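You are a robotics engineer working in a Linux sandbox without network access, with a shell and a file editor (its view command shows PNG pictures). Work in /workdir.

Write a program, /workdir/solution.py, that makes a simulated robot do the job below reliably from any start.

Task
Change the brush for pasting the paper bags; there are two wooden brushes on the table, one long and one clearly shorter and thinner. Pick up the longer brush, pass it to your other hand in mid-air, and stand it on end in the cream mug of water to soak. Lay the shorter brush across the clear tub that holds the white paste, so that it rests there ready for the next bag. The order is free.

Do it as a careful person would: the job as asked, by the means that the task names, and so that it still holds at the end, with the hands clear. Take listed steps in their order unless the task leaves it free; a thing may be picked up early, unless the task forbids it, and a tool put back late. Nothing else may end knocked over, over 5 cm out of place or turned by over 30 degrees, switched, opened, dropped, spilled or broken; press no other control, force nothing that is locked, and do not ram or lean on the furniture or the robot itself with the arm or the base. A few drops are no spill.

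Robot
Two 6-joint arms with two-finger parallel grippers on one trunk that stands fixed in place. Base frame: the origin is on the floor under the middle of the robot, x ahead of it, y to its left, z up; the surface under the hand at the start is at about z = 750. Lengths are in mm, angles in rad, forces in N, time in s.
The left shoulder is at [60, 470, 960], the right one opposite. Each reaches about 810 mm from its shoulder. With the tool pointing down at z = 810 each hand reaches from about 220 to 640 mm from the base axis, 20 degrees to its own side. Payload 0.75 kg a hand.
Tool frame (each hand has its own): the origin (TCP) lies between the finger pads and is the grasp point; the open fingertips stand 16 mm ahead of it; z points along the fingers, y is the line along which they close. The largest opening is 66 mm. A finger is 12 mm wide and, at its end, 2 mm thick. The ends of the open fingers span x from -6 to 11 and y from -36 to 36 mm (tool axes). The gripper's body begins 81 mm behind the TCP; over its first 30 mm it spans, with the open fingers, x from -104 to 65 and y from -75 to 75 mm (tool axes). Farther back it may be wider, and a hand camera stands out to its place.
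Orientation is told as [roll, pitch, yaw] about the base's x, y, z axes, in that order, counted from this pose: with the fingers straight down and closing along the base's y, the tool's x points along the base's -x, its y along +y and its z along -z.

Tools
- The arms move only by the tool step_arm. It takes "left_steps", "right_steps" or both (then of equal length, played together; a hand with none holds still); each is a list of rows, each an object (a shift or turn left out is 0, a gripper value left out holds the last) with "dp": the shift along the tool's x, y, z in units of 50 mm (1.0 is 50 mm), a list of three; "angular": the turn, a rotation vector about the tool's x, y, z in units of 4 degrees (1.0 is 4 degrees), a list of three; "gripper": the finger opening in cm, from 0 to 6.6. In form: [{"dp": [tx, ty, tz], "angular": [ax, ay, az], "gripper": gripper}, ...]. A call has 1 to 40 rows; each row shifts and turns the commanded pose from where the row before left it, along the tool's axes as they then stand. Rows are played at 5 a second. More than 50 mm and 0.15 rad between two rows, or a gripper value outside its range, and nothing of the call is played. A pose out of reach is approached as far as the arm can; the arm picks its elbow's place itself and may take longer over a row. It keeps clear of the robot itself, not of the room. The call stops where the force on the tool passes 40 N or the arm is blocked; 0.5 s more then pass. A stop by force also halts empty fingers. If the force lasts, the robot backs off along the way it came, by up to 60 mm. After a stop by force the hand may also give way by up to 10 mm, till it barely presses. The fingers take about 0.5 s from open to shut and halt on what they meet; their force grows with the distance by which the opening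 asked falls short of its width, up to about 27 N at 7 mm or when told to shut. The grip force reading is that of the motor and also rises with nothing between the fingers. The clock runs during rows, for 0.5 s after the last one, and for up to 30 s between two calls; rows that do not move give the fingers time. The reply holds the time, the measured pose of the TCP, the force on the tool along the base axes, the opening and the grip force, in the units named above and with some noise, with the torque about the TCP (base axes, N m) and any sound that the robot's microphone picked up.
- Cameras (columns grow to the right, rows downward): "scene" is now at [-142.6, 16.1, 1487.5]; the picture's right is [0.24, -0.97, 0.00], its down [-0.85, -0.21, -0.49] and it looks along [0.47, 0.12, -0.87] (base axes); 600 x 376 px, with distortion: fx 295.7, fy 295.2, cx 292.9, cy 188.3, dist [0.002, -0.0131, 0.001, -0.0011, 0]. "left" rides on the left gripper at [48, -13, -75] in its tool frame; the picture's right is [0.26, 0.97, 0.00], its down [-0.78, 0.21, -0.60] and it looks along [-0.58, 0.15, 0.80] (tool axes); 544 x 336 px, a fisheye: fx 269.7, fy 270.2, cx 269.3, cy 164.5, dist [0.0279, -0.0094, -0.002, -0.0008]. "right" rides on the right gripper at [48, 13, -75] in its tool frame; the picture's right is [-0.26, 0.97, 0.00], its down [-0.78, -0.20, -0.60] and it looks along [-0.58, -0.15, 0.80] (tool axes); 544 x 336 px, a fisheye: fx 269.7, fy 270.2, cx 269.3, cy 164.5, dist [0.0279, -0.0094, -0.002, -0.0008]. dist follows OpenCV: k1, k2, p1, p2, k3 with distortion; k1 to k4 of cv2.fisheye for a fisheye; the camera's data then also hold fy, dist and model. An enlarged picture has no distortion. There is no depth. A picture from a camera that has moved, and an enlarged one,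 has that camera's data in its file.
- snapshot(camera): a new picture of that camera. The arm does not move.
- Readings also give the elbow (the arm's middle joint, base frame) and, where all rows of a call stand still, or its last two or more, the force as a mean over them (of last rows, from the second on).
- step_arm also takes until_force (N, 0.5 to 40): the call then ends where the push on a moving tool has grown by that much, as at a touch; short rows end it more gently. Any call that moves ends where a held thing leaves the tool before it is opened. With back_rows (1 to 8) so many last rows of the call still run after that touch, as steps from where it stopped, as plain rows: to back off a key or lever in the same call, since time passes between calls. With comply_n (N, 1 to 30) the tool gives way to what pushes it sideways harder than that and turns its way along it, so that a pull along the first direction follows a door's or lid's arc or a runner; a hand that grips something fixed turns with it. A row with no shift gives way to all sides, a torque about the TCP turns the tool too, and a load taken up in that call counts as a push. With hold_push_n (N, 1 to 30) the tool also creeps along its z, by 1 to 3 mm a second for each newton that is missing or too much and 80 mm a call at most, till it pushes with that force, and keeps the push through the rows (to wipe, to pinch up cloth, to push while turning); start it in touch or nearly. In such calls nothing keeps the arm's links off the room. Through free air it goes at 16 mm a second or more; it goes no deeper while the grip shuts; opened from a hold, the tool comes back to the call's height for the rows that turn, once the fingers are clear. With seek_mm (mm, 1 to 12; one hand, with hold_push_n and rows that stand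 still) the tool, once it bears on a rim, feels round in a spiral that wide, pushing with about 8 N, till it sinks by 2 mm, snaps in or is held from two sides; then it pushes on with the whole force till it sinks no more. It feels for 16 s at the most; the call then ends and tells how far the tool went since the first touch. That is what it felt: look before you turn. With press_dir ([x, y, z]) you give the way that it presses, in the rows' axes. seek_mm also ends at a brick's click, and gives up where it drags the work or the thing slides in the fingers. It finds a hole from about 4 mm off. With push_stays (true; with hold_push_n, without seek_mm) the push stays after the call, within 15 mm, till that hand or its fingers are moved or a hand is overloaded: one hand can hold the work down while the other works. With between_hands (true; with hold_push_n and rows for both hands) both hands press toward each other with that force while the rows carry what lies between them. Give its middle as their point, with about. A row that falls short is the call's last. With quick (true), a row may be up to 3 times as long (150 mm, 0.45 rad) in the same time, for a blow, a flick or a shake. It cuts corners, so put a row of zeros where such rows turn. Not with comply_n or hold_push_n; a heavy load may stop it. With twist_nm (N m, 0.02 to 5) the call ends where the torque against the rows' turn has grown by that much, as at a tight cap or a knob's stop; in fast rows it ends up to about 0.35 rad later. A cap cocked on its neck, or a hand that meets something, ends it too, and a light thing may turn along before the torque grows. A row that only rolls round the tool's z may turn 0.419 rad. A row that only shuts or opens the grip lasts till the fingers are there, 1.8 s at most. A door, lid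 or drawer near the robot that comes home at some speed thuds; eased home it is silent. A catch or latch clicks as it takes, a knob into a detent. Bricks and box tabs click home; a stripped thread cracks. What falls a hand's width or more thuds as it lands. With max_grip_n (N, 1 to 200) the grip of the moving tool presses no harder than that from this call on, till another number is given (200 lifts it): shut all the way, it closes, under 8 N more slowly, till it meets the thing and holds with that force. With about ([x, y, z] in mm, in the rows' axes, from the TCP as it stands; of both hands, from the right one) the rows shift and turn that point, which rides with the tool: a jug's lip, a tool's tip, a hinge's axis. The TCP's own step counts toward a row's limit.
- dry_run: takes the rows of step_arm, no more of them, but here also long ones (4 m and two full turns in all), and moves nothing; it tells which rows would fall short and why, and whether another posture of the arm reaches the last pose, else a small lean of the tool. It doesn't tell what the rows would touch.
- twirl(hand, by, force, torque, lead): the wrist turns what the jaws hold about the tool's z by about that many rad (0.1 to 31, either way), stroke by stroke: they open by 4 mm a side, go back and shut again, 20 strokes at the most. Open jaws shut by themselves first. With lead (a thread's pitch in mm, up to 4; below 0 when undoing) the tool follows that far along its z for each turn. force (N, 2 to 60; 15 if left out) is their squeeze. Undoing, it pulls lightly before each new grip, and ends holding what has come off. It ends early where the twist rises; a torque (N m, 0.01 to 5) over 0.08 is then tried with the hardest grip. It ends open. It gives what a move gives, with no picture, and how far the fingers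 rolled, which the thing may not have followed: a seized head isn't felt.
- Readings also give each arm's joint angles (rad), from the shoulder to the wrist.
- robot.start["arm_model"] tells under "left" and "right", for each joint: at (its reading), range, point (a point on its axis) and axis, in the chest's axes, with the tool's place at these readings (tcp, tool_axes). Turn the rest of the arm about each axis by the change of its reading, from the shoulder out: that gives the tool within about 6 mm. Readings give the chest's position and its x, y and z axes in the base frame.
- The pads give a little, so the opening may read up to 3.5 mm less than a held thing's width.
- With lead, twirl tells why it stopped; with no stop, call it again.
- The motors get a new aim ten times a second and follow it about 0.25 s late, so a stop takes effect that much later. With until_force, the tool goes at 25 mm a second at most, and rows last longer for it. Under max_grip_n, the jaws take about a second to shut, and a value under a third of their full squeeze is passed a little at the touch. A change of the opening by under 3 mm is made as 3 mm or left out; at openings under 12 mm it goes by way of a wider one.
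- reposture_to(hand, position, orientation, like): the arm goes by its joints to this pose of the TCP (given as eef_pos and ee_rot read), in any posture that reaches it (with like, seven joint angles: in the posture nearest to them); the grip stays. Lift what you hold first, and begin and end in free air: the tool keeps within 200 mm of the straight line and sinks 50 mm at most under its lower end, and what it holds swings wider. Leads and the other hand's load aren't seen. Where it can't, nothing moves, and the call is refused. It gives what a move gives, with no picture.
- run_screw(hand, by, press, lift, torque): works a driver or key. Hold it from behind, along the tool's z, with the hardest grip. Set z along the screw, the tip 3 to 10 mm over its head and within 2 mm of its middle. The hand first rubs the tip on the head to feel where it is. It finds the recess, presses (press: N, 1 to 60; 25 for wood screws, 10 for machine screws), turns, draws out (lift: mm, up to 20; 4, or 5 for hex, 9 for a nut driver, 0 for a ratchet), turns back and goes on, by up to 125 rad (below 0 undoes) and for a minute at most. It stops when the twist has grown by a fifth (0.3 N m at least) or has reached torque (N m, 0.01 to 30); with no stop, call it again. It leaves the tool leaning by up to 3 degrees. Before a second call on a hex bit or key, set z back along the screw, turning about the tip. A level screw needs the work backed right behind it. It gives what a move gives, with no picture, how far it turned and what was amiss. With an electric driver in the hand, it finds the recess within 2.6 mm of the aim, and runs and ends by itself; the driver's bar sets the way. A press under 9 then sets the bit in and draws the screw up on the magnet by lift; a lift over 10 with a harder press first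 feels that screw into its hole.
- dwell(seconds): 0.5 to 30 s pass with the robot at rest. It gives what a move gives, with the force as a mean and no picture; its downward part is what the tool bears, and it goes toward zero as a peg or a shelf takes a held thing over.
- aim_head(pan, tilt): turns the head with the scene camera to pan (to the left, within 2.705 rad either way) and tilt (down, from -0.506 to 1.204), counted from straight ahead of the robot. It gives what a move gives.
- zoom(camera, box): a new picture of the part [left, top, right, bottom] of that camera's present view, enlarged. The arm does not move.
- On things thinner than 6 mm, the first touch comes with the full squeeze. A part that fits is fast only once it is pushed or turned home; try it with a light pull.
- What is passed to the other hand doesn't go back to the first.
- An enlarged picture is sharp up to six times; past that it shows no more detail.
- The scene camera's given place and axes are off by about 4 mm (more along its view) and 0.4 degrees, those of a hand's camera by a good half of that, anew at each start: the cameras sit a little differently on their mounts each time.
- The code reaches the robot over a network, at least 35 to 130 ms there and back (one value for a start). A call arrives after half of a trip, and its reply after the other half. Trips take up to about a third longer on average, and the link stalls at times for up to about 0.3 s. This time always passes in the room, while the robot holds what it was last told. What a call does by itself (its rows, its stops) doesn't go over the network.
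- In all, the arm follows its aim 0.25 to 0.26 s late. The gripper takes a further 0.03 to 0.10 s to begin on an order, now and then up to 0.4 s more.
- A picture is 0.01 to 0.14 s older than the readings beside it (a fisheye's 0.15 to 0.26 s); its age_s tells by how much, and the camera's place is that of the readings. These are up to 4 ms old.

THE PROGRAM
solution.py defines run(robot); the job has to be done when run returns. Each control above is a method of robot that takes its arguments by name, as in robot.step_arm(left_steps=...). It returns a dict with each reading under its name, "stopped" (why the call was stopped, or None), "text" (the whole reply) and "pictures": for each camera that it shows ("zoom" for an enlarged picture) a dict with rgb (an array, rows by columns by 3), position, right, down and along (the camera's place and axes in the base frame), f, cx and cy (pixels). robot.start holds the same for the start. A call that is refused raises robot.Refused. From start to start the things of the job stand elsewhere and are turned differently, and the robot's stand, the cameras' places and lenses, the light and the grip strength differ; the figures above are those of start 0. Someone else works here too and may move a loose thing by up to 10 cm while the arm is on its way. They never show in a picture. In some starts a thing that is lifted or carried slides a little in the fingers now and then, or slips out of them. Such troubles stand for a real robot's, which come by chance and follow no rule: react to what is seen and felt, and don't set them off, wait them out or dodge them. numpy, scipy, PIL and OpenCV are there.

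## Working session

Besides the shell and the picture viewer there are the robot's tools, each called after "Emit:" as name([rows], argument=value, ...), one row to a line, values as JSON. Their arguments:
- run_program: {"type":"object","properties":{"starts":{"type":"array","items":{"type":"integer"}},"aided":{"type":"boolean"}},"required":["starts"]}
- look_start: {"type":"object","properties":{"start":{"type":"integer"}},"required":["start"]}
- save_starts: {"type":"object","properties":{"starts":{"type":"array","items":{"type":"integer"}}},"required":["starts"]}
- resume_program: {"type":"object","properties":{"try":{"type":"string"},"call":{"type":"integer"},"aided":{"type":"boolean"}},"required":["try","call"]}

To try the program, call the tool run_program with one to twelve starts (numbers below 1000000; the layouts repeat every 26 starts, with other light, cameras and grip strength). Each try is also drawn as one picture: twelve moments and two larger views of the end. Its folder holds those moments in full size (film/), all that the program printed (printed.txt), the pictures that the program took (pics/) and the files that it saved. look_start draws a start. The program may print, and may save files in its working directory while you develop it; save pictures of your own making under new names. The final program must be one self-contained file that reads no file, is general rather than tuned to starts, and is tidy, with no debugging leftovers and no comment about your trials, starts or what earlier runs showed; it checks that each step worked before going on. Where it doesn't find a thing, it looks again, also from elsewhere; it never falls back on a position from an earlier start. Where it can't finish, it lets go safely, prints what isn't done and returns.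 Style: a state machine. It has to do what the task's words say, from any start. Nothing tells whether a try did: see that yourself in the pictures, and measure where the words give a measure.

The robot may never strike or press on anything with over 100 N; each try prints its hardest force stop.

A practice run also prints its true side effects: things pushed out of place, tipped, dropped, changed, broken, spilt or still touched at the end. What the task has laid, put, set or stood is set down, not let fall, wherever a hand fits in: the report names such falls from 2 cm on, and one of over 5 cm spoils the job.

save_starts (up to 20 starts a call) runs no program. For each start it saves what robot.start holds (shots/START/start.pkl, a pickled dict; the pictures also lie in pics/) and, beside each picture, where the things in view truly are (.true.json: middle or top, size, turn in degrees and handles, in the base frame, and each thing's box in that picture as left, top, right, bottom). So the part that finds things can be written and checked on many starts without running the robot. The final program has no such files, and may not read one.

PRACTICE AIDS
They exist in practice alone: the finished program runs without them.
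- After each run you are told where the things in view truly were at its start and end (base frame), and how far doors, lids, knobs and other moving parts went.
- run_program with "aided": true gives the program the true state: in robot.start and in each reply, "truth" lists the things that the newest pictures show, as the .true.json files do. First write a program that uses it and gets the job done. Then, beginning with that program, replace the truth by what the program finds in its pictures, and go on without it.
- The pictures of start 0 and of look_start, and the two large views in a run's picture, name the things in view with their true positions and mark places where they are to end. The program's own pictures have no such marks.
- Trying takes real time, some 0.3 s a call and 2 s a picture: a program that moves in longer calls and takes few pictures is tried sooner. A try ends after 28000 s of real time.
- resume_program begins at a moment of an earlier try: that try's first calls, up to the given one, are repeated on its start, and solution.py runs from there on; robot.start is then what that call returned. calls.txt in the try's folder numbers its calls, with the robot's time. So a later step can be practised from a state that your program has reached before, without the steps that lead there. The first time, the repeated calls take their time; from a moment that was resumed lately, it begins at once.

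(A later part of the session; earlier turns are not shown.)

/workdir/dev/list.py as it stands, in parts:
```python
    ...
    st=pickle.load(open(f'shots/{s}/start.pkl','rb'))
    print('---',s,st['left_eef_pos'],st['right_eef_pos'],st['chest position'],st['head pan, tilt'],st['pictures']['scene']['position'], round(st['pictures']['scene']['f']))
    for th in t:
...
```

View /workdir/dev/m0.png

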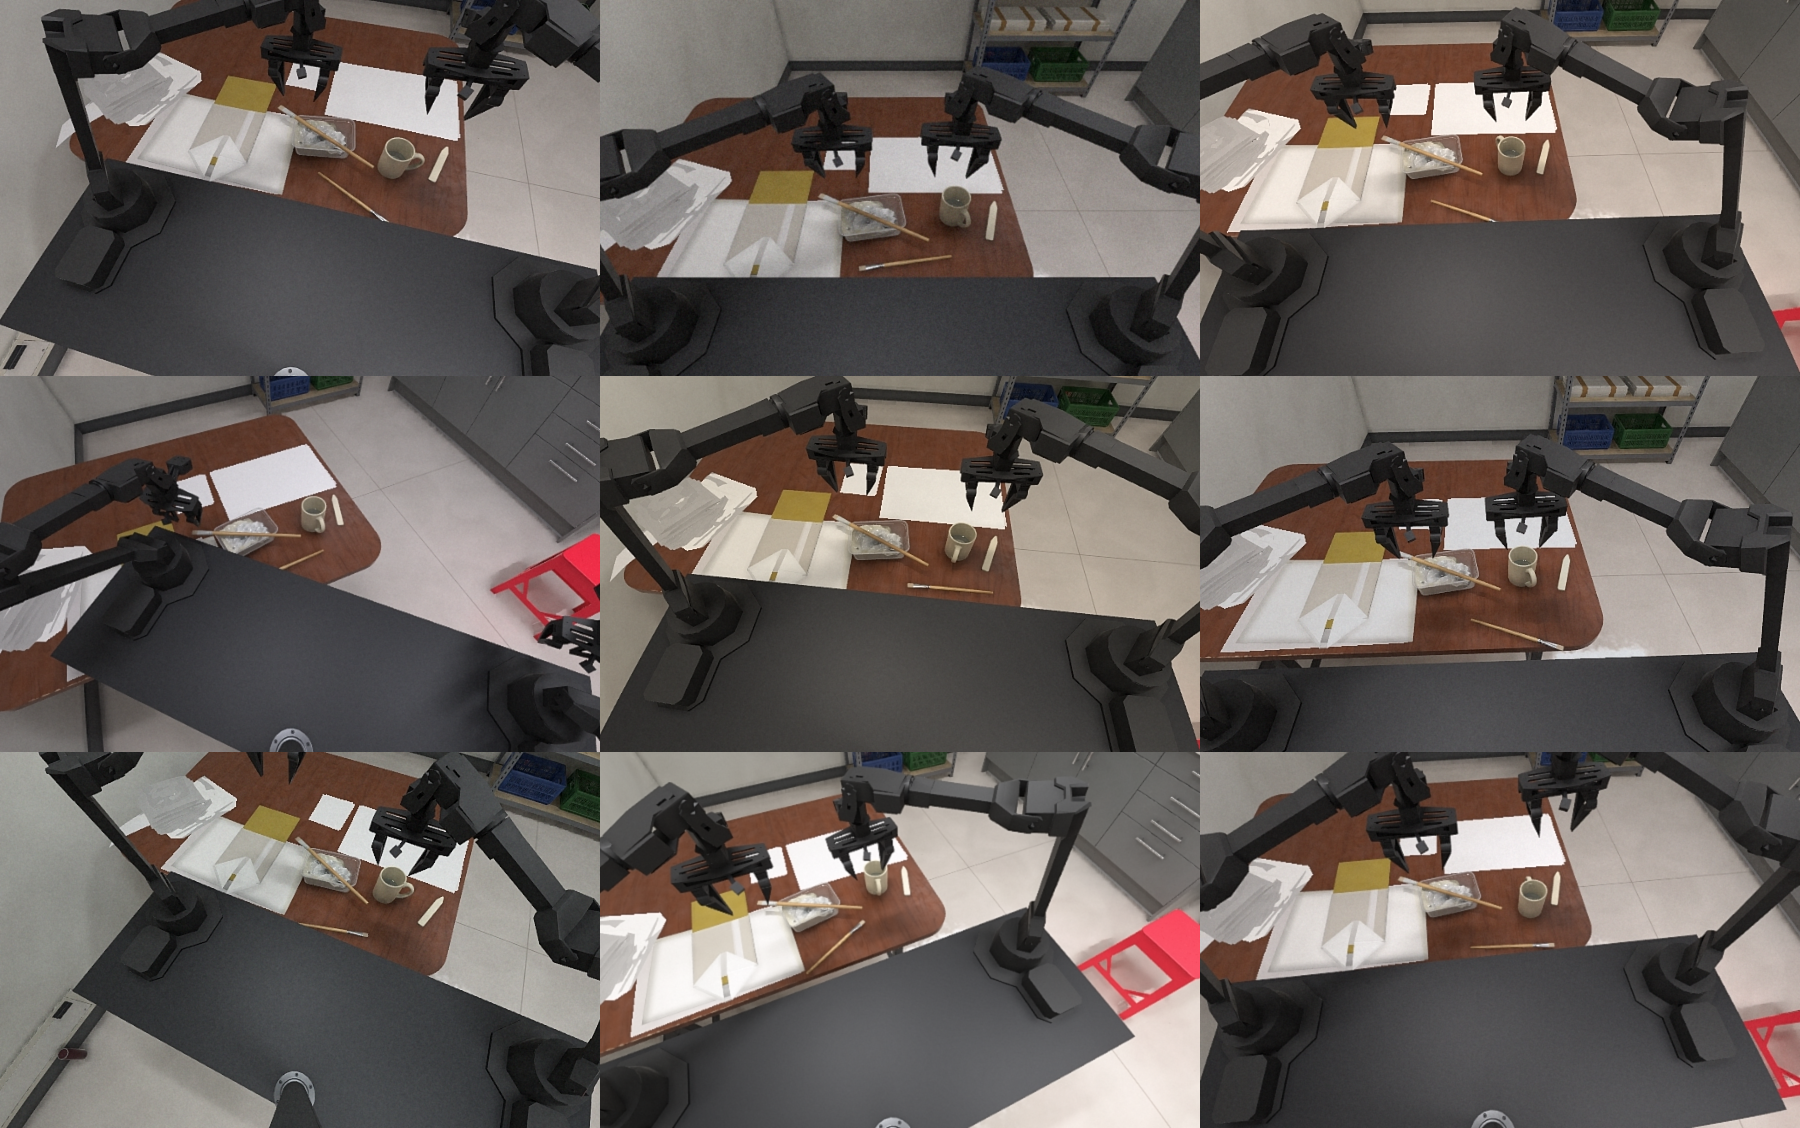

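View /workdir/dev/m9.png

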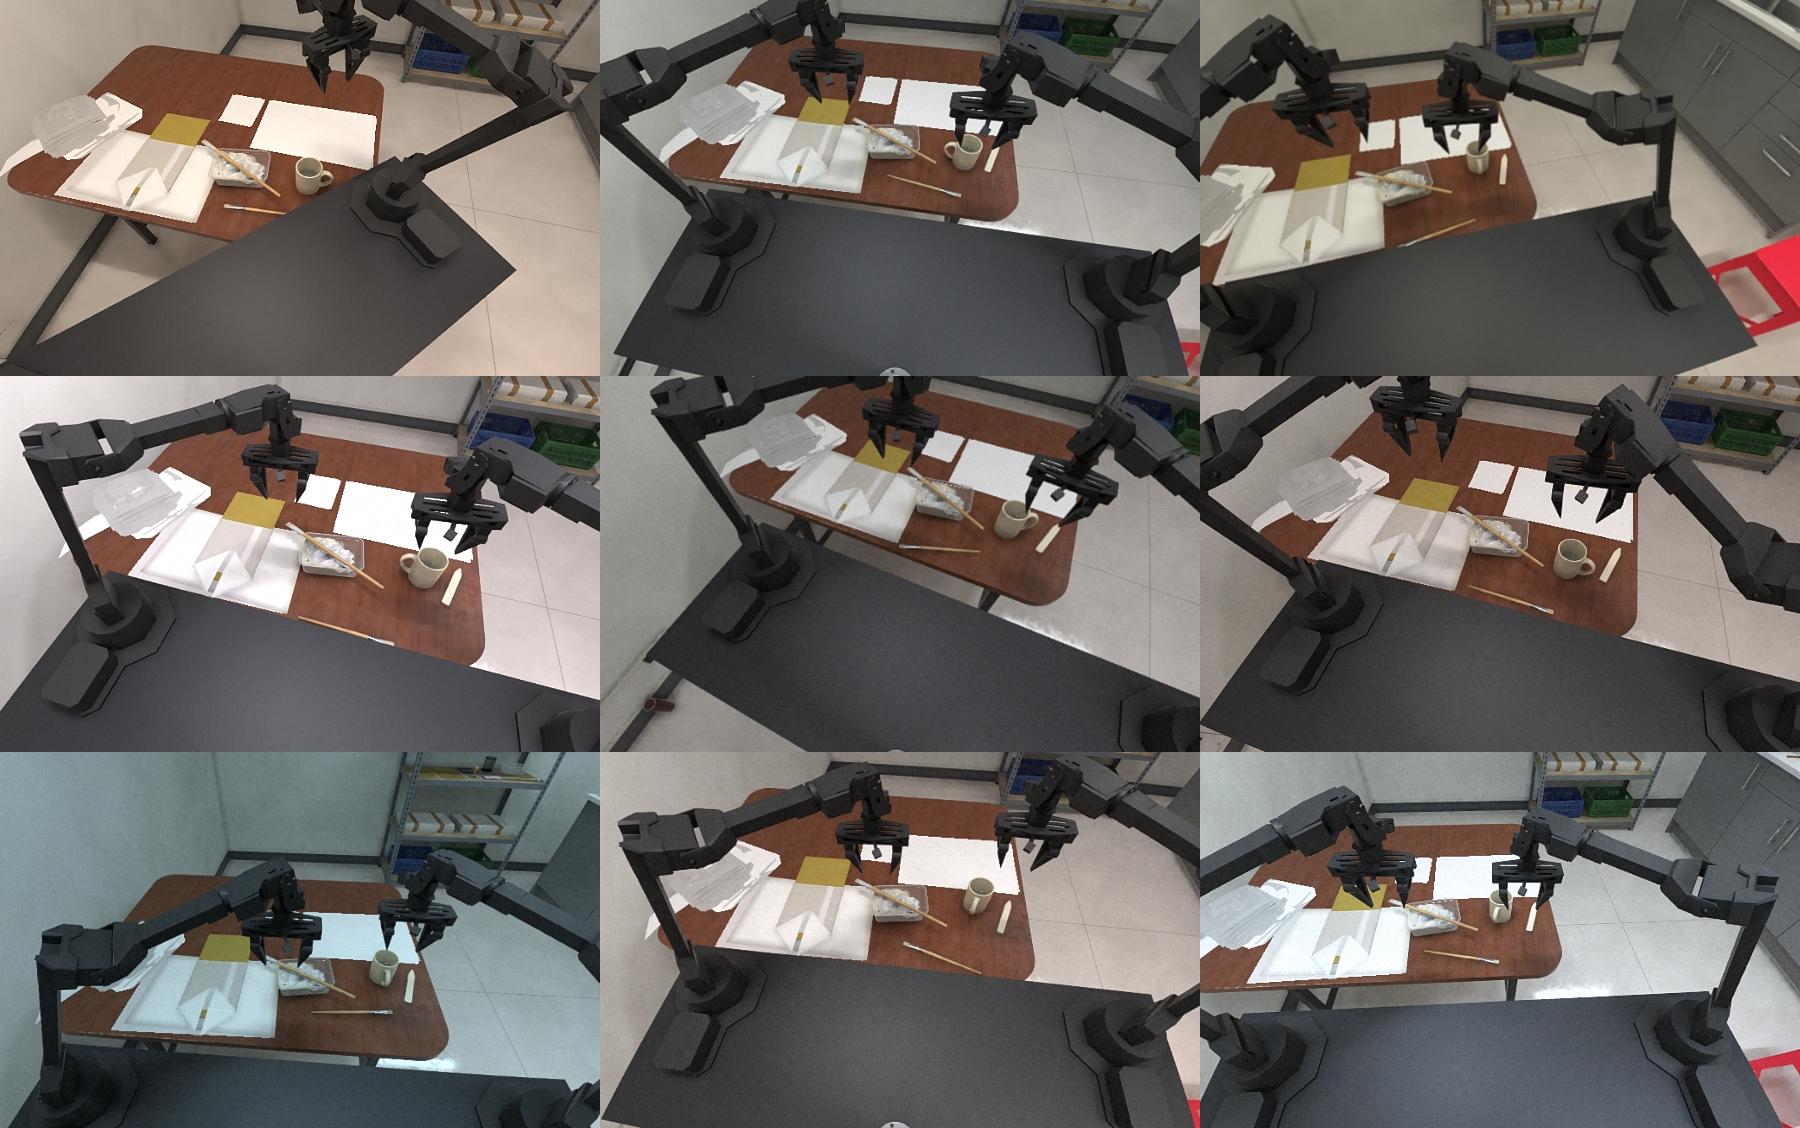

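View /workdir/dev/m18.png

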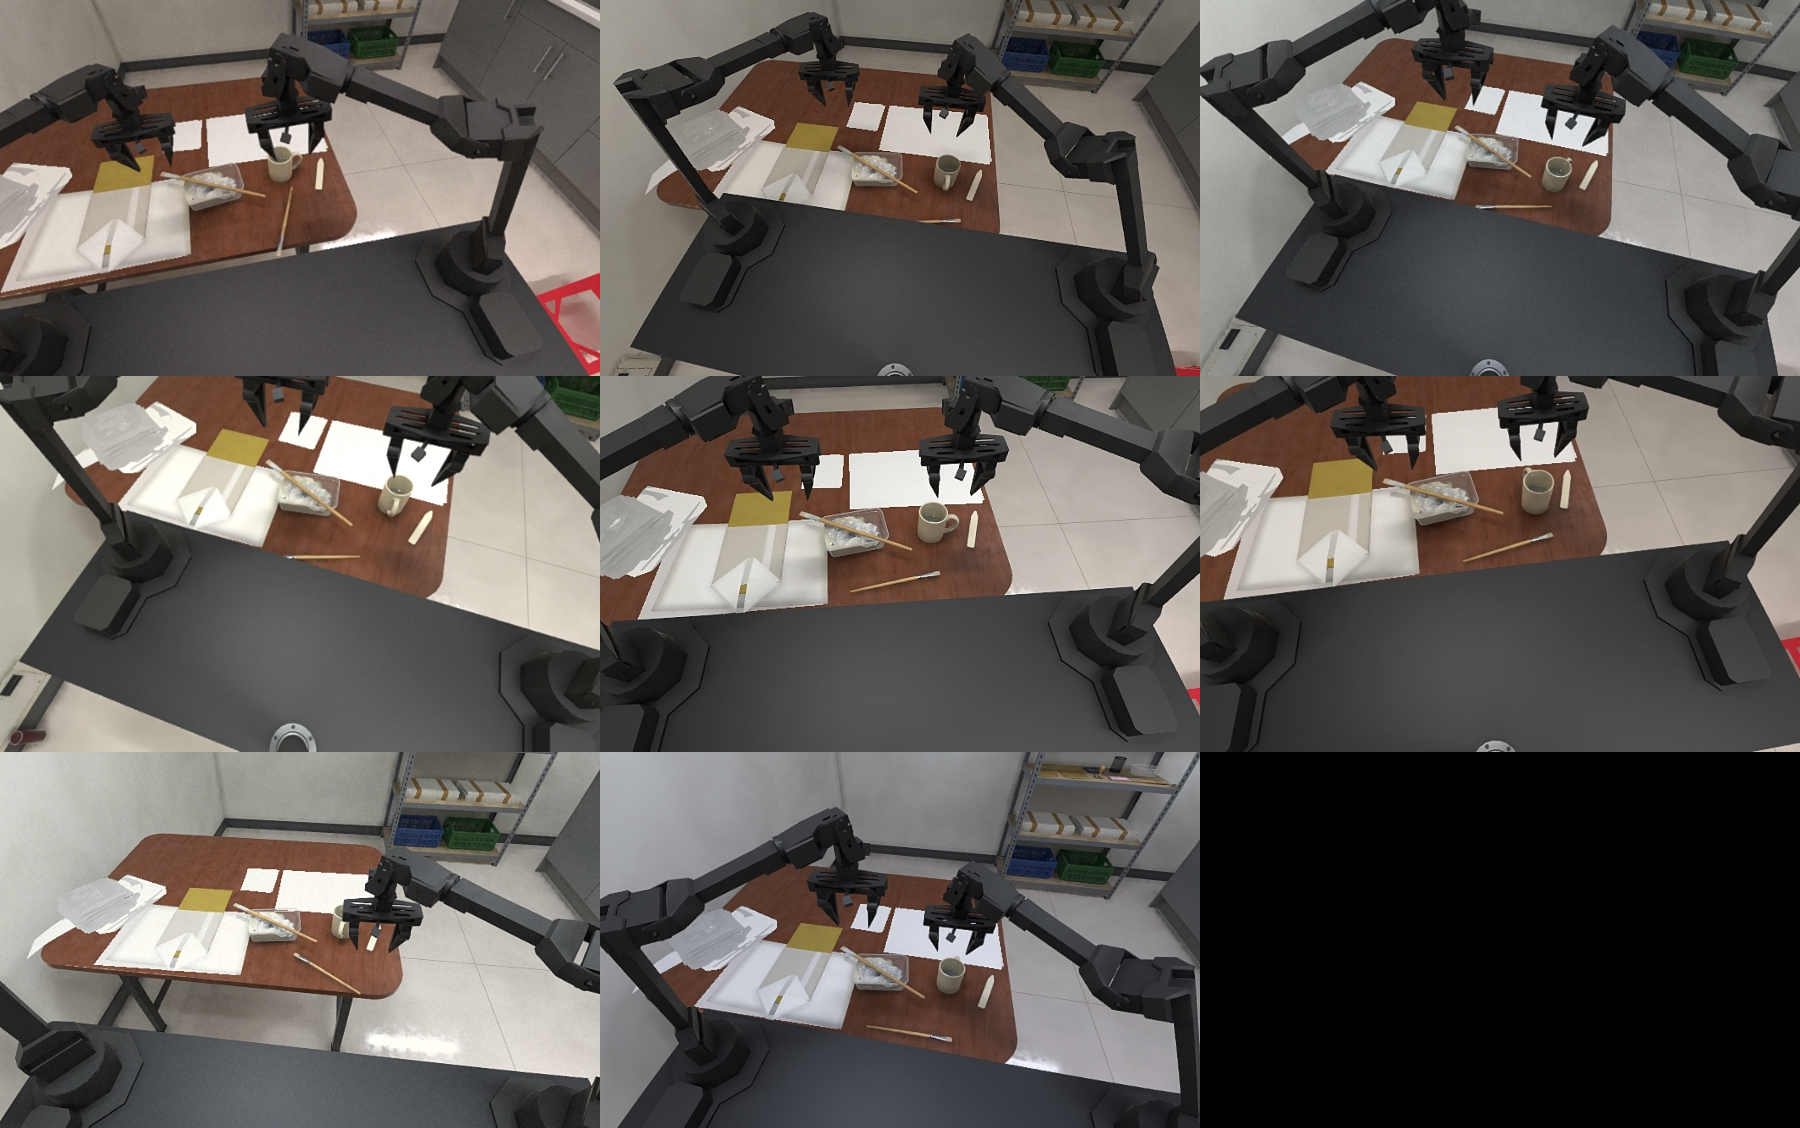

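```bash
cd /workdir; ls
```

```text
dev
pics
shots
start0
```

```bash
cd /workdir && cat > solution.py <<'E'
import numpy as np, time, pickle
from scipy.spatial.transform import Rotation as Rot
R0=np.diag([-1.,1,-1])
def pose(r,h): return np.array(r[h+'_eef_pos']), Rot.from_euler('xyz',r[h+'_ee_rot']).as_matrix()@R0
def rows(p0,Ra,p1,Rb,n,g=None):
    rv=Rot.from_matrix(Ra.T@Rb).as_rotvec()/n
    out=[];R=Ra
    for i in range(n):
        d={'dp':list(R.T@(p1-p0)/n/50),'angular':list(rv/np.radians(4))}
        if g is not None: d['gripper']=g
        out.append(d); R=R@Rot.from_rotvec(rv).as_matrix()
    return out
def run(robot):
    log=[]
    r=robot.start
    cmd={h:pose(r,h) for h in('left','right')}
    T={t['name']:t for t in r['truth']} if isinstance(r['truth'],list) else r['truth']
    print(type(r['truth']), list(r.keys()))
    def rep(tag,r):
        print('==',tag,round(time.time()-t0,1),r['time'],r['stopped'],list(r.get('pictures',{}).keys()))
        for h in('left','right'):
            if h+'_eef_pos' not in r: continue
            p,R=pose(r,h)
            print('  ',h,'err',np.round(p-cmd[h][0],1),np.round(np.degrees(Rot.from_matrix(R@cmd[h][1].T).as_rotvec()),1),r[h+'_ft_force'],r[h+'_width'],r[h+'_grasp_force'],r[h+'_joint angles'])
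        log.append((tag,{k:v for k,v in r.items() if k!='pictures'}))
    def go(tag,**kw):
        n=1
        for h,(p,R) in kw.items():
            n=max(n,int(np.linalg.norm(p-cmd[h][0])/35)+1,int(Rot.from_matrix(R@cmd[h][1].T).magnitude()/0.12)+1)
        a={h+'_steps':rows(*cmd[h],np.array(p,float),R,n)+[{},{}] for h,(p,R) in kw.items()}
        r=robot.step_arm(**a)
        for h,(p,R) in kw.items(): cmd[h]=(np.array(p,float),R)
        rep(tag,r); return r
    def D(yaw,pitch=0): return Rot.from_euler('xyz',[0,pitch,yaw],degrees=True).as_matrix()@R0
    t0=time.time()
    r=go('park',left=(np.array([380,420,1080]),D(0)),right=(np.array([380,-420,1080]),D(0)))
    print(r['text'])
    for i in range(2):
        r=robot.step_arm(left_steps=[{}]*2,right_steps=[{}]*2); rep('still',r)
    r=robot.aim_head(pan=0,tilt=0.95); rep('head',r)
    r=robot.zoom(camera='scene',box=[200,120,400,245]); rep('zoom',r); print(r['text']); print({k:v for k,v in r['pictures']['zoom'].items() if k!='rgb'},r['pictures']['zoom']['rgb'].shape)
    r=robot.zoom(camera='scene',box=[230,130,330,230]); rep('zoom',r); print(r['pictures']['zoom']['rgb'].shape)
    r=go('over',left=(np.array([400,35,930]),D(64)))
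    r=go('over2',left=(np.array([400,35,860]),D(64)))
    r=robot.zoom(camera='left',box=[170,20,370,220]); rep('zoom',r);print({k:v for k,v in r['pictures']['zoom'].items() if k!='rgb'},r['pictures']['zoom']['rgb'].shape)
    r=go('over3',left=(np.array([400,35,930]),D(64)))
    r=go('park',left=(np.array([380,420,1080]),D(0)))
    r=go('overn',right=(np.array([264,-57,900]),D(62)))
    r=go('overn2',right=(np.array([264,-57,810]),D(62)))
    r=go('overn3',right=(np.array([264,-57,950]),D(62)))
    r=go('mug',right=(np.array([360,-170,930]),D(30)))
    print(robot.dry_run(right_steps=[{'dp':[-10,0,0]}]))
    pickle.dump(log,open('log.pkl','wb'))
E
```

```text
(no output)
```

Emit:
run_program(starts=[0], aided=true)

```text
start 0: the program crashed; ended at 6 s after 5 calls; force stops 0; side effects: none; picture: runs/003_start0/film.png
truly, at the start (base frame, mm): paste brush middle [414.0, 63.0, 811.0], turned 64.0 degrees; mug middle [391.0, -166.0, 797.0], turned -89.0 degrees; narrow brush middle [264.0, -57.0, 755.0], turned -118.0 degrees; paste tub middle [429.0, 63.0, 778.0], turned -81.0 degrees; starch paste middle [424.0, 77.0, 769.0]; half-made paper bag middle [368.0, 358.0, 754.0]; bone folder middle [442.0, -289.0, 753.0], turned -18.0 degrees; card mat middle [375.0, 362.0, 750.0], its own corners [[238.0, 591.0, 750.0], [226.0, 138.0, 750.0], [509.0, 151.0, 750.0], [525.0, 568.0, 750.0]], 100% lying open; cardboard former middle [453.0, 359.0, 753.0], turned -90.0 degrees; paper sheet under the former middle [366.0, 392.0, 751.0], its own corners [[213.0, 618.0, 750.0], [224.0, 149.0, 751.0], [519.0, 189.0, 751.0], [508.0, 610.0, 750.0]], 100% lying open
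truly, at the end (base frame, mm): paste brush middle [414.0, 63.0, 811.0], turned 64.0 degrees; mug middle [391.0, -166.0, 797.0], turned -89.0 degrees; narrow brush middle [264.0, -57.0, 755.0], turned -118.0 degrees; paste tub middle [429.0, 63.0, 778.0], turned -81.0 degrees; paper sheet under the former middle [366.0, 392.0, 751.0], its own corners [[213.0, 618.0, 750.0], [224.0, 149.0, 751.0], [519.0, 189.0, 751.0], [508.0, 610.0, 750.0]], 100% lying open; half-made paper bag middle [368.0, 358.0, 754.0]; card mat middle [375.0, 362.0, 750.0], its own corners [[238.0, 591.0, 750.0], [226.0, 138.0, 750.0], [509.0, 151.0, 750.0], [525.0, 568.0, 750.0]], 100% lying open; cardboard former middle [453.0, 359.0, 753.0], turned -90.0 degrees; bone folder middle [442.0, -289.0, 753.0], turned -18.0 degrees; paper bag middle [475.0, 711.0, 752.0]; paper bag middle [500.0, 750.0, 782.0]; paper bag middle [572.0, 672.0, 753.0]; paper bag middle [478.0, 750.0, 768.0]; paper bag middle [479.0, 753.0, 771.0]; paper bag middle [492.0, 755.0, 778.0]; paper bag middle [478.0, 758.0, 775.0]
2, 0.009, 1.628, 0.15]
time: 2.8
left_eef_pos: [382.5, 420.7, 1069.7]
left_ee_rot: [-0.01, 0.026, 0.0]
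left_ft_force: [0.6, -0.2, -8.5]
left_mean force: [0.98, -0.46, -8.3]
left_wrist_torque: [0.03, -0.47, 0.06]
left_width: 66.0
left_grasp_force: 0.1
left_joint angles: [0.143, -0.093, 0.0, 1.648, 0.014, 1.613, 0.143]
left_elbow: [90.9, 465.1, 1264.0]
right_eef_pos: [381.5, -419.2, 1076.6]
right_ee_rot: [0.005, 0.019, 0.002]
right_ft_force: [4.9, 2.0, 1.4]
right_mean force: [5.73, 1.57, 1.92]
right_wrist_torque: [-0.12, 0.34, 0.01]
right_width: 66.0
right_grasp_force: 0.0
right_joint angles: [0.152, -0.099, 0.0, 1.632, 0.009, 1.628, 0.15]
right_elbow: [89.0, -466.0, 1264.0]
left joints allow a turn about the tool's z of: [3.142, -2.793]
right joints allow a turn about the tool's z of: [2.793, -3.142]
chest position: [0.0, -0.0, 959.9]
chest axes: [[1.0, 0.0, 0.0], [0.0, 1.0, 0.0], [0.0, 0.0, 1.0]]
head pan, tilt: [0.244, 1.061]
== still 4.0 3.7 None []
   left err [ 2.6  0.7 -9.9] [-0.6  1.5  0. ] [0.7, -0.9, -7.0] 66.0 0.0 [0.143, -0.093, 0.0, 1.646, 0.014, 1.613, 0.143]
   right err [ 1.5  0.7 -3.3] [ 0.3  1.1 -0. ] [4.4, 1.3, 1.4] 66.0 0.1 [0.152, -0.101, 0.0, 1.632, 0.009, 1.628, 0.15]
== still 4.9 4.7 None []
   left err [ 2.8  0.6 -9.4] [-0.6  1.4  0. ] [1.3, -0.9, -7.1] 66.0 0.0 [0.143, -0.094, 0.0, 1.646, 0.014, 1.614, 0.143]
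   right err [ 1.5  0.7 -3.2] [ 0.3  1.  -0. ] [4.1, 1.0, 1.0] 66.0 0.1 [0.152, -0.101, 0.0, 1.632, 0.009, 1.628, 0.15]
== head 5.9 5.9 None []
   left err [ 2.9  0.6 -9. ] [-0.6  1.3  0. ] [2.8, -0.3, -6.1] 66.0 0.1 [0.143, -0.094, 0.0, 1.644, 0.014, 1.614, 0.143]
   right err [ 1.5  0.6 -3.2] [ 0.3  1.  -0. ] [4.0, 1.3, 1.4] 66.0 0.1 [0.152, -0.101, 0.0, 1.632, 0.009, 1.628, 0.15]
Traceback (most recent call last):
  File "solution.py", line 41, in run
    r=robot.zoom(camera='scene',box=[200,120,400,245]); rep('zoom',r); print(r['text']); print({k:v for k,v in r['pictures']['zoom'].items() if k!='rgb'},r['pictures']['zoom']['rgb'].shape)
                                                        ~~~^^^^^^^^^^
  File "solution.py", line 20, in rep
    print('==',tag,round(time.time()-t0,1),r['time'],r['stopped'],list(r.get('pictures',{}).keys()))
                                           ~^^^^^^^^
KeyError: 'time'
```

```bash
cd /workdir && sed -i "s/r\['time'\],r\['stopped'\]/r.get('time'),r['stopped']/" solution.py && python3 - <<'E'
s=open('/workdir/solution.py').read()
s=s.replace("        rep(tag,r); return r","        rep(tag,r)\n        if tag!='park':\n            for h in kw: q=robot.snapshot(camera=h)\n            print(q['text'][:200],list(q.keys()))\n        return r")
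open('/workdir/solution.py','w').write(s)
E
head -c 1500 runs/003_start0/printed.txt; ls runs/003_start0 runs/003_start0/pics; cat runs/003_start0/calls.txt | cut -c1-200
```

```text
<class 'list'> ['stopped', 'text', 'time', 'left_eef_pos', 'left_ee_rot', 'left_ft_force', 'left_wrist_torque', 'left_width', 'left_grasp_force', 'left_joint angles', 'left_elbow', 'right_eef_pos', 'right_ee_rot', 'right_ft_force', 'right_wrist_torque', 'right_width', 'right_grasp_force', 'right_joint angles', 'right_elbow', 'chest position', 'chest axes', 'head pan, tilt', 'truth', 'pictures', 'arm_model']
== park 3.2 2.8 None []
   left err [  2.5   0.7 -10.3] [-0.6  1.5  0. ] [0.6, -0.2, -8.5] 66.0 0.1 [0.143, -0.093, 0.0, 1.648, 0.014, 1.613, 0.143]
   right err [ 1.5  0.8 -3.4] [0.3 1.1 0.1] [4.9, 2.0, 1.4] 66.0 0.0 [0.152, -0.099, 0.0, 1.632, 0.009, 1.628, 0.15]
time: 2.8
left_eef_pos: [382.5, 420.7, 1069.7]
left_ee_rot: [-0.01, 0.026, 0.0]
left_ft_force: [0.6, -0.2, -8.5]
left_mean force: [0.98, -0.46, -8.3]
left_wrist_torque: [0.03, -0.47, 0.06]
left_width: 66.0
left_grasp_force: 0.1
left_joint angles: [0.143, -0.093, 0.0, 1.648, 0.014, 1.613, 0.143]
left_elbow: [90.9, 465.1, 1264.0]
right_eef_pos: [381.5, -419.2, 1076.6]
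right_ee_rot: [0.005, 0.019, 0.002]
right_ft_force: [4.9, 2.0, 1.4]
right_mean force: [5.73, 1.57, 1.92]
right_wrist_torque: [-0.12, 0.34, 0.01]
right_width: 66.0
right_grasp_force: 0.0
right_joint angles: [0.152, -0.099, 0.0, 1.632, 0.009, 1.628, 0.15]
right_elbow: [89.0, -466.0, 1264.0]
left joints allow a turn about the tool's z of: [3.142, -2.793]
right joints allow a turn about the tool's z of: [2.793, -3.142]
chest position: [0.0, -0.0, 959.9]
runs/003_start0:
calls.txt
film
film.png
pics
printed.txt
solution.py

runs/003_start0/pics:
000_left.json
000_left.png
000_right.json
000_right.png
000_scene.json
000_scene.png
006_zoom.json
006_zoom.png
1 2.8 s step_arm
2 3.7 s step_arm
3 4.7 s step_arm
4 5.9 s aim_head
5 6.0 s zoom
```

Emit:
run_program(starts=[0], aided=true)

```text
start 0: the program ran to its end; ended at 26 s after 23 calls; force stops 0; side effects: none; picture: runs/004_start0/film.png
truly, at the start (base frame, mm): paste brush middle [414.0, 63.0, 811.0], turned 64.0 degrees; mug middle [391.0, -166.0, 797.0], turned -89.0 degrees; narrow brush middle [264.0, -57.0, 755.0], turned -118.0 degrees; paste tub middle [429.0, 63.0, 778.0], turned -81.0 degrees; starch paste middle [424.0, 77.0, 769.0]; half-made paper bag middle [368.0, 358.0, 754.0]; bone folder middle [442.0, -289.0, 753.0], turned -18.0 degrees; card mat middle [375.0, 362.0, 750.0], its own corners [[238.0, 591.0, 750.0], [226.0, 138.0, 750.0], [509.0, 151.0, 750.0], [525.0, 568.0, 750.0]], 100% lying open; cardboard former middle [453.0, 359.0, 753.0], turned -90.0 degrees; paper sheet under the former middle [366.0, 392.0, 751.0], its own corners [[213.0, 618.0, 750.0], [224.0, 149.0, 751.0], [519.0, 189.0, 751.0], [508.0, 610.0, 750.0]], 100% lying open
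truly, at the end (base frame, mm): paste brush middle [414.0, 63.0, 811.0], turned 64.0 degrees; mug middle [391.0, -166.0, 797.0], turned -89.0 degrees; narrow brush middle [264.0, -57.0, 755.0], turned -118.0 degrees; paste tub middle [429.0, 63.0, 778.0], turned -81.0 degrees; bone folder middle [442.0, -289.0, 753.0], turned -18.0 degrees; starch paste middle [424.0, 77.0, 769.0]; paper sheet under the former middle [366.0, 392.0, 751.0], its own corners [[213.0, 618.0, 750.0], [224.0, 149.0, 751.0], [519.0, 189.0, 751.0], [508.0, 610.0, 750.0]], 100% lying open; half-made paper bag middle [368.0, 358.0, 754.0]; card mat middle [375.0, 362.0, 750.0], its own corners [[238.0, 591.0, 750.0], [226.0, 138.0, 750.0], [509.0, 151.0, 750.0], [525.0, 568.0, 750.0]], 100% lying open; cardboard former middle [453.0, 359.0, 753.0], turned -90.0 degrees; spare blank middle [681.0, -134.0, 751.0], its own corners [[551.0, 78.0, 751.0], [546.0, -342.0, 751.0], [811.0, -345.0, 751.0], [816.0, 75.0, 751.0]], 100% lying open; spare blank middle [683.0, -138.0, 752.0], its own corners [[555.0, 75.0, 752.0], [546.0, -345.0, 752.0], [811.0, -350.0, 752.0], [820.0, 70.0, 752.0]], 100% lying open; spare blank middle [683.0, -135.0, 750.0], its own corners [[556.0, 78.0, 750.0], [546.0, -342.0, 750.0], [811.0, -349.0, 751.0], [821.0, 71.0, 750.0]], 100% lying open; spare blank middle [684.0, -128.0, 751.0], its own corners [[549.0, 81.0, 751.0], [554.0, -339.0, 751.0], [819.0, -337.0, 751.0], [814.0, 83.0, 751.0]], 100% lying open; spare blank middle [687.0, -140.0, 750.0], its own corners [[550.0, 66.0, 750.0], [560.0, -353.0, 750.0], [825.0, -347.0, 750.0], [814.0, 73.0, 750.0]], 100% lying open; spare blank middle [689.0, -128.0, 751.0], its own corners [[553.0, 80.0, 751.0], [560.0, -340.0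, 751.0], [825.0, -336.0, 751.0], [818.0, 84.0, 751.0]], 100% lying open
0}, {'name': 'half-made paper bag', 'centre': [368.0, 358.0, 754.0], 'corners': [[503.0, 265.0, 753.0], [502.0, 454.0, 753.0], [295.0, 449.0, 754.0], [214.0, 348.0, 755.0]], 'top_z': 769.0}, {'name': 'card mat', 'centre': [375.0, 362.0, 750.0], 'corners': [[525.0, 568.0, 750.0], [238.0, 591.0, 750.0], [226.0, 138.0, 750.0], [509.0, 151.0, 750.0]], 'top_z': 750.0, 'own_corners': [[238.0, 591.0, 750.0], [226.0, 138.0, 750.0], [509.0, 151.0, 750.0], [525.0, 568.0, 750.0]], 'lies_open': 1.0}, {'name': 'cardboard former', 'centre': [453.0, 359.0, 753.0], 'size': [181.0, 381.0, 3.0], 'yaw': -90.0, 'tilt': 0, 'foot_top_z': [751.0, 755.0]}, {'name': 'spare blank', 'centre': [681.0, -134.0, 751.0], 'corners': [[811.0, -345.0, 751.0], [816.0, 75.0, 751.0], [551.0, 78.0, 751.0], [546.0, -342.0, 751.0]], 'top_z': 751.0, 'own_corners': [[551.0, 78.0, 751.0], [546.0, -342.0, 751.0], [811.0, -345.0, 751.0], [816.0, 75.0, 751.0]], 'lies_open': 1.0}, {'name': 'spare blank', 'centre': [683.0, -138.0, 752.0], 'corners': [[811.0, -350.0, 752.0], [820.0, 70.0, 752.0], [555.0, 75.0, 752.0], [546.0, -345.0, 752.0]], 'top_z': 752.0, 'own_corners': [[555.0, 75.0, 752.0], [546.0, -345.0, 752.0], [811.0, -350.0, 752.0], [820.0, 70.0, 752.0]], 'lies_open': 1.0}, {'name': 'spare blank', 'centre': [683.0, -135.0, 750.0], 'corners': [[811.0, -349.0, 751.0], [821.0, 71.0, 750.0], [556.0, 78.0, 750.0], [546.0, -342.0, 750.0]], 'top_z': 751.0, 'own_corners': [[556.0, 78.0, 750.0], [546.0, -342.0, 750.0], [811.0, -349.0, 751.0], [821.0, 71.0, 750.0]], 'lies_open': 1.0}, {'name': 'spare blank', 'centre': [684.0, -128.0, 751.0], 'corners': [[819.0, -337.0, 751.0], [814.0, 83.0, 751.0], [549.0, 81.0, 751.0], [554.0, -339.0, 751.0]], 'top_z':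 751.0, 'own_corners': [[549.0, 81.0, 751.0], [554.0, -339.0, 751.0], [819.0, -337.0, 751.0], [814.0, 83.0, 751.0]], 'lies_open': 1.0}, {'name': 'spare blank', 'centre': [687.0, -140.0, 750.0], 'corners': [[825.0, -347.0, 750.0], [814.0, 73.0, 750.0], [550.0, 66.0, 750.0], [560.0, -353.0, 750.0]], 'top_z': 750.0, 'own_corners': [[550.0, 66.0, 750.0], [560.0, -353.0, 750.0], [825.0, -347.0, 750.0], [814.0, 73.0, 750.0]], 'lies_open': 1.0}, {'name': 'spare blank', 'centre': [689.0, -128.0, 751.0], 'corners': [[825.0, -336.0, 751.0], [818.0, 84.0, 751.0], [553.0, 80.0, 751.0], [560.0, -340.0, 751.0]], 'top_z': 751.0, 'own_corners': [[553.0, 80.0, 751.0], [560.0, -340.0, 751.0], [825.0, -336.0, 751.0], [818.0, 84.0, 751.0]], 'lies_open': 1.0}], 'pictures': {}}
```

```bash
cd /workdir; sed -n '26,200p' runs/004_start0/printed.txt | cut -c1-420; ls runs/004_start0/pics runs/004_start0
```

```text
chest position: [0.0, -0.0, 959.9]
chest axes: [[1.0, 0.0, 0.0], [0.0, 1.0, 0.0], [0.0, 0.0, 1.0]]
head pan, tilt: [0.244, 1.061]
== still 3.8 3.7 None []
   left err [ 2.8  0.5 -9.5] [-0.5  1.5  0. ] [4.1, -0.8, -5.3] 66.0 0.0 [0.145, -0.093, 0.0, 1.644, 0.014, 1.616, 0.143]
   right err [ 1.5  0.7 -3.6] [ 0.3  1.1 -0. ] [4.4, 1.6, 0.5] 66.0 0.1 [0.152, -0.099, 0.0, 1.632, 0.009, 1.628, 0.15]
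== still 4.9 4.7 None []
   left err [ 2.8  0.5 -9.2] [-0.6  1.5  0. ] [3.9, -1.4, -5.2] 66.0 0.0 [0.143, -0.093, 0.0, 1.642, 0.014, 1.616, 0.143]
   right err [ 1.5  0.7 -3.6] [ 0.3  1.1 -0. ] [4.8, 1.8, 1.1] 66.0 0.0 [0.152, -0.101, 0.0, 1.632, 0.009, 1.628, 0.15]
== head 6.1 5.9 None []
   left err [ 2.9  0.7 -8.9] [-0.6  1.4  0. ] [4.3, -0.5, -4.0] 66.0 0.0 [0.143, -0.093, 0.0, 1.642, 0.014, 1.616, 0.143]
   right err [ 1.6  0.6 -3.5] [ 0.3  1.  -0. ] [3.8, 0.9, 1.2] 66.0 0.1 [0.15, -0.101, 0.0, 1.632, 0.009, 1.628, 0.15]
== zoom 6.8 None None ['zoom']
3.00 times; it has an f, cx and cy of its own
{'position': array([-1.3350e+02,  1.0000e-01,  1.4954e+03]), 'right': array([ 7.e-04, -1.e+00,  0.e+00]), 'down': array([-8.126e-01, -6.000e-04, -5.829e-01]), 'along': array([ 5.829e-01,  4.000e-04, -8.126e-01]), 'f': 886.8, 'cx': 278.2, 'cy': 205.8, 'age_s': 0.026} (377, 600, 3)
== zoom 7.3 None None ['zoom']
(377, 600, 3)
== over 10.7 9.4 None []
   left err [-1.1  2.1  6. ] [-0.3 -0.  -0.3] [-16.8, 22.6, -6.1] 66.0 0.0 [0.906, 0.752, 0.0, 0.827, 0.003, 1.557, 2.016]
   right err [ 1.6  0.5 -3.3] [ 0.4  1.  -0. ] [4.1, 0.8, 1.5] 66.0 0.1 [0.15, -0.101, 0.0, 1.632, 0.009, 1.627, 0.15]
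taken ['stopped', 'text', 'taken', 'truth', 'pictures']
== over2 14.2 11.1 None []
   left err [ 2.  -0.9  7.6] [-0.7 -0.3 -0.1] [4.0, -3.9, 6.1] 66.0 0.0 [0.904, 0.803, 0.0, 0.962, 0.003, 1.363, 2.018]
   right err [ 1.6  0.4 -3.2] [ 0.4  0.9 -0. ] [3.5, 0.8, 0.8] 66.0 0.0 [0.15, -0.101, 0.0, 1.632, 0.009, 1.627, 0.15]
taken ['stopped', 'text', 'taken', 'truth', 'pictures']
== zoom 15.7 None None ['zoom']
{'position': array([391.8, -13.9, 943.3]), 'right': array([-0.9807,  0.1954, -0.0078]), 'down': array([0.1535, 0.7939, 0.5885]), 'along': array([ 0.1212,  0.5759, -0.8085]), 'f': 634.9, 'cx': 269.7, 'cy': 398.9, 'age_s': 0.179} (544, 544, 3)
== over3 17.2 12.8 None []
   left err [ -2.1   2.5 -18. ] [ 1.4  1.2 -0.2] [-1.5, 2.5, -7.9] 66.0 0.1 [0.906, 0.794, 0.0, 0.829, 0.003, 1.55, 2.019]
   right err [ 1.5  0.4 -3.1] [ 0.4  0.9 -0. ] [3.0, 1.9, 0.5] 66.0 0.0 [0.15, -0.101, 0.0, 1.632, 0.009, 1.627, 0.15]
taken ['stopped', 'text', 'taken', 'truth', 'pictures']
== park 21.0 16.2 None []
   left err [ 3.2  2.9 -9.2] [-0.8  1.1  0. ] [10.6, -3.1, 2.6] 66.0 0.1 [0.134, -0.098, 0.0, 1.648, 0.017, 1.609, 0.134]
   right err [ 1.5  0.3 -2.9] [ 0.4  0.9 -0. ] [4.1, 1.3, 0.2] 66.0 0.1 [0.15, -0.103, 0.0, 1.632, 0.009, 1.627, 0.15]
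== overn 24.6 19.8 None []
   left err [ 2.9  3.1 -9. ] [-0.8  1.1  0.1] [9.0, -1.3, 1.0] 66.0 0.0 [0.134, -0.099, 0.0, 1.648, 0.017, 1.609, 0.134]
   right err [-0.1 -2.9  2.1] [-0.1  0.1 -0.4] [-7.5, -14.6, -0.4] 66.0 0.1 [1.108, 0.424, 0.0, 1.51, 0.002, 1.208, 0.031]
taken ['stopped', 'text', 'taken', 'truth', 'pictures']
== overn2 27.0 21.4 None []
   left err [ 2.8  3.2 -8.8] [-0.8  1.1  0.1] [8.8, -2.1, 0.9] 66.0 0.0 [0.134, -0.099, 0.0, 1.649, 0.017, 1.609, 0.134]
   right err [1.8 2.  5. ] [ 0.7 -0.2 -0.1] [1.6, 3.5, 5.6] 66.0 0.0 [1.11, 0.567, 0.0, 1.592, 0.002, 0.972, 0.028]
taken ['stopped', 'text', 'taken', 'truth', 'pictures']
== overn3 30.3 23.5 None []
   left err [ 2.6  3.2 -8.7] [-0.9  1.   0.1] [7.7, -1.9, 1.2] 66.0 0.0 [0.134, -0.099, 0.0, 1.649, 0.017, 1.609, 0.134]
   right err [  0.6  -2.  -17.5] [-1.8  0.9 -0.1] [0.6, -0.4, -8.3] 66.0 0.2 [1.108, 0.419, 0.0, 1.414, 0.0, 1.346, 0.028]
taken ['stopped', 'text', 'taken', 'truth', 'pictures']
== mug 33.2 25.5 None []
   left err [ 2.5  3.3 -8.5] [-0.9  1.   0.1] [8.2, -1.4, 0.2] 66.0 0.1 [0.134, -0.101, 0.0, 1.649, 0.017, 1.609, 0.134]
   right err [ 0.3  0.3 -9.4] [-0.9  1.1  0.7] [13.2, 13.8, -1.1] 66.0 0.0 [0.784, 0.314, 0.0, 1.621, 0.003, 1.232, 0.248]
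taken ['stopped', 'text', 'taken', 'truth', 'pictures']
{'stopped': None, 'text': 'right hand would fall short: row 1 (row 1: the arm is stretched; short by 339.0 mm and 0.0 rad; no clear posture reaches the last pose from here)', 'right hand would fall short': 'row 1 (row 1: the arm is stretched; short by 339.0 mm and 0.0 rad; no clear posture reaches the last pose from here)', 'truth': [{'name': 'paste brush', 'centre': [414.0, 63.0, 811.0], 'size': [341.0, 17.0, 12.0],
runs/004_start0:
calls.txt
film
film.png
log.pkl
pics
printed.txt
solution.py

runs/004_start0/pics:
000_left.json
000_left.png
000_right.json
000_right.png
000_scene.json
000_scene.png
006_zoom.json
006_zoom.png
007_zoom.json
007_zoom.png
009_left.json
009_left.png
012_left.json
012_left.png
013_zoom.json
013_zoom.png
015_left.json
015_left.png
019_right.json
019_right.png
022_right.json
022_right.png
024_right.json
024_right.png
026_right.json
026_right.png
```

```bash
cd /workdir && cat > dev/mont.py <<'E'
import sys
from PIL import Image, ImageDraw
def mont(files,out,cols=3,scale=1.0,labels=None):
    ims=[Image.open(f).convert('RGB') if isinstance(f,str) else Image.fromarray(f) for f in files]
    ims=[i.resize((int(i.width*scale),int(i.height*scale)),Image.LANCZOS) if scale!=1 else i for i in ims]
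    w=max(i.width for i in ims);h=max(i.height for i in ims)
    W=Image.new('RGB',(w*cols,h*((len(ims)+cols-1)//cols)))
    for k,i in enumerate(ims):
        W.paste(i,(w*(k%cols),h*(k//cols)))
        lab=labels[k] if labels else ('/'.join(files[k].split('/')[-3:]) if isinstance(files[k],str) else str(k))
        ImageDraw.Draw(W).text((w*(k%cols)+3,h*(k//cols)+2),lab,fill=(0,255,255))
    W.save(out)
if __name__=='__main__':
    mont(sys.argv[4:],sys.argv[1],int(sys.argv[2]),float(sys.argv[3]))
E
P=runs/004_start0/pics; python3 dev/mont.py dev/v.png 3 1 $P/006_zoom.png $P/007_zoom.png $P/009_left.png $P/012_left.png $P/019_right.png $P/022_right.png $P/024_right.png $P/026_right.png $P/015_left.png
```

```text
(no output)
```

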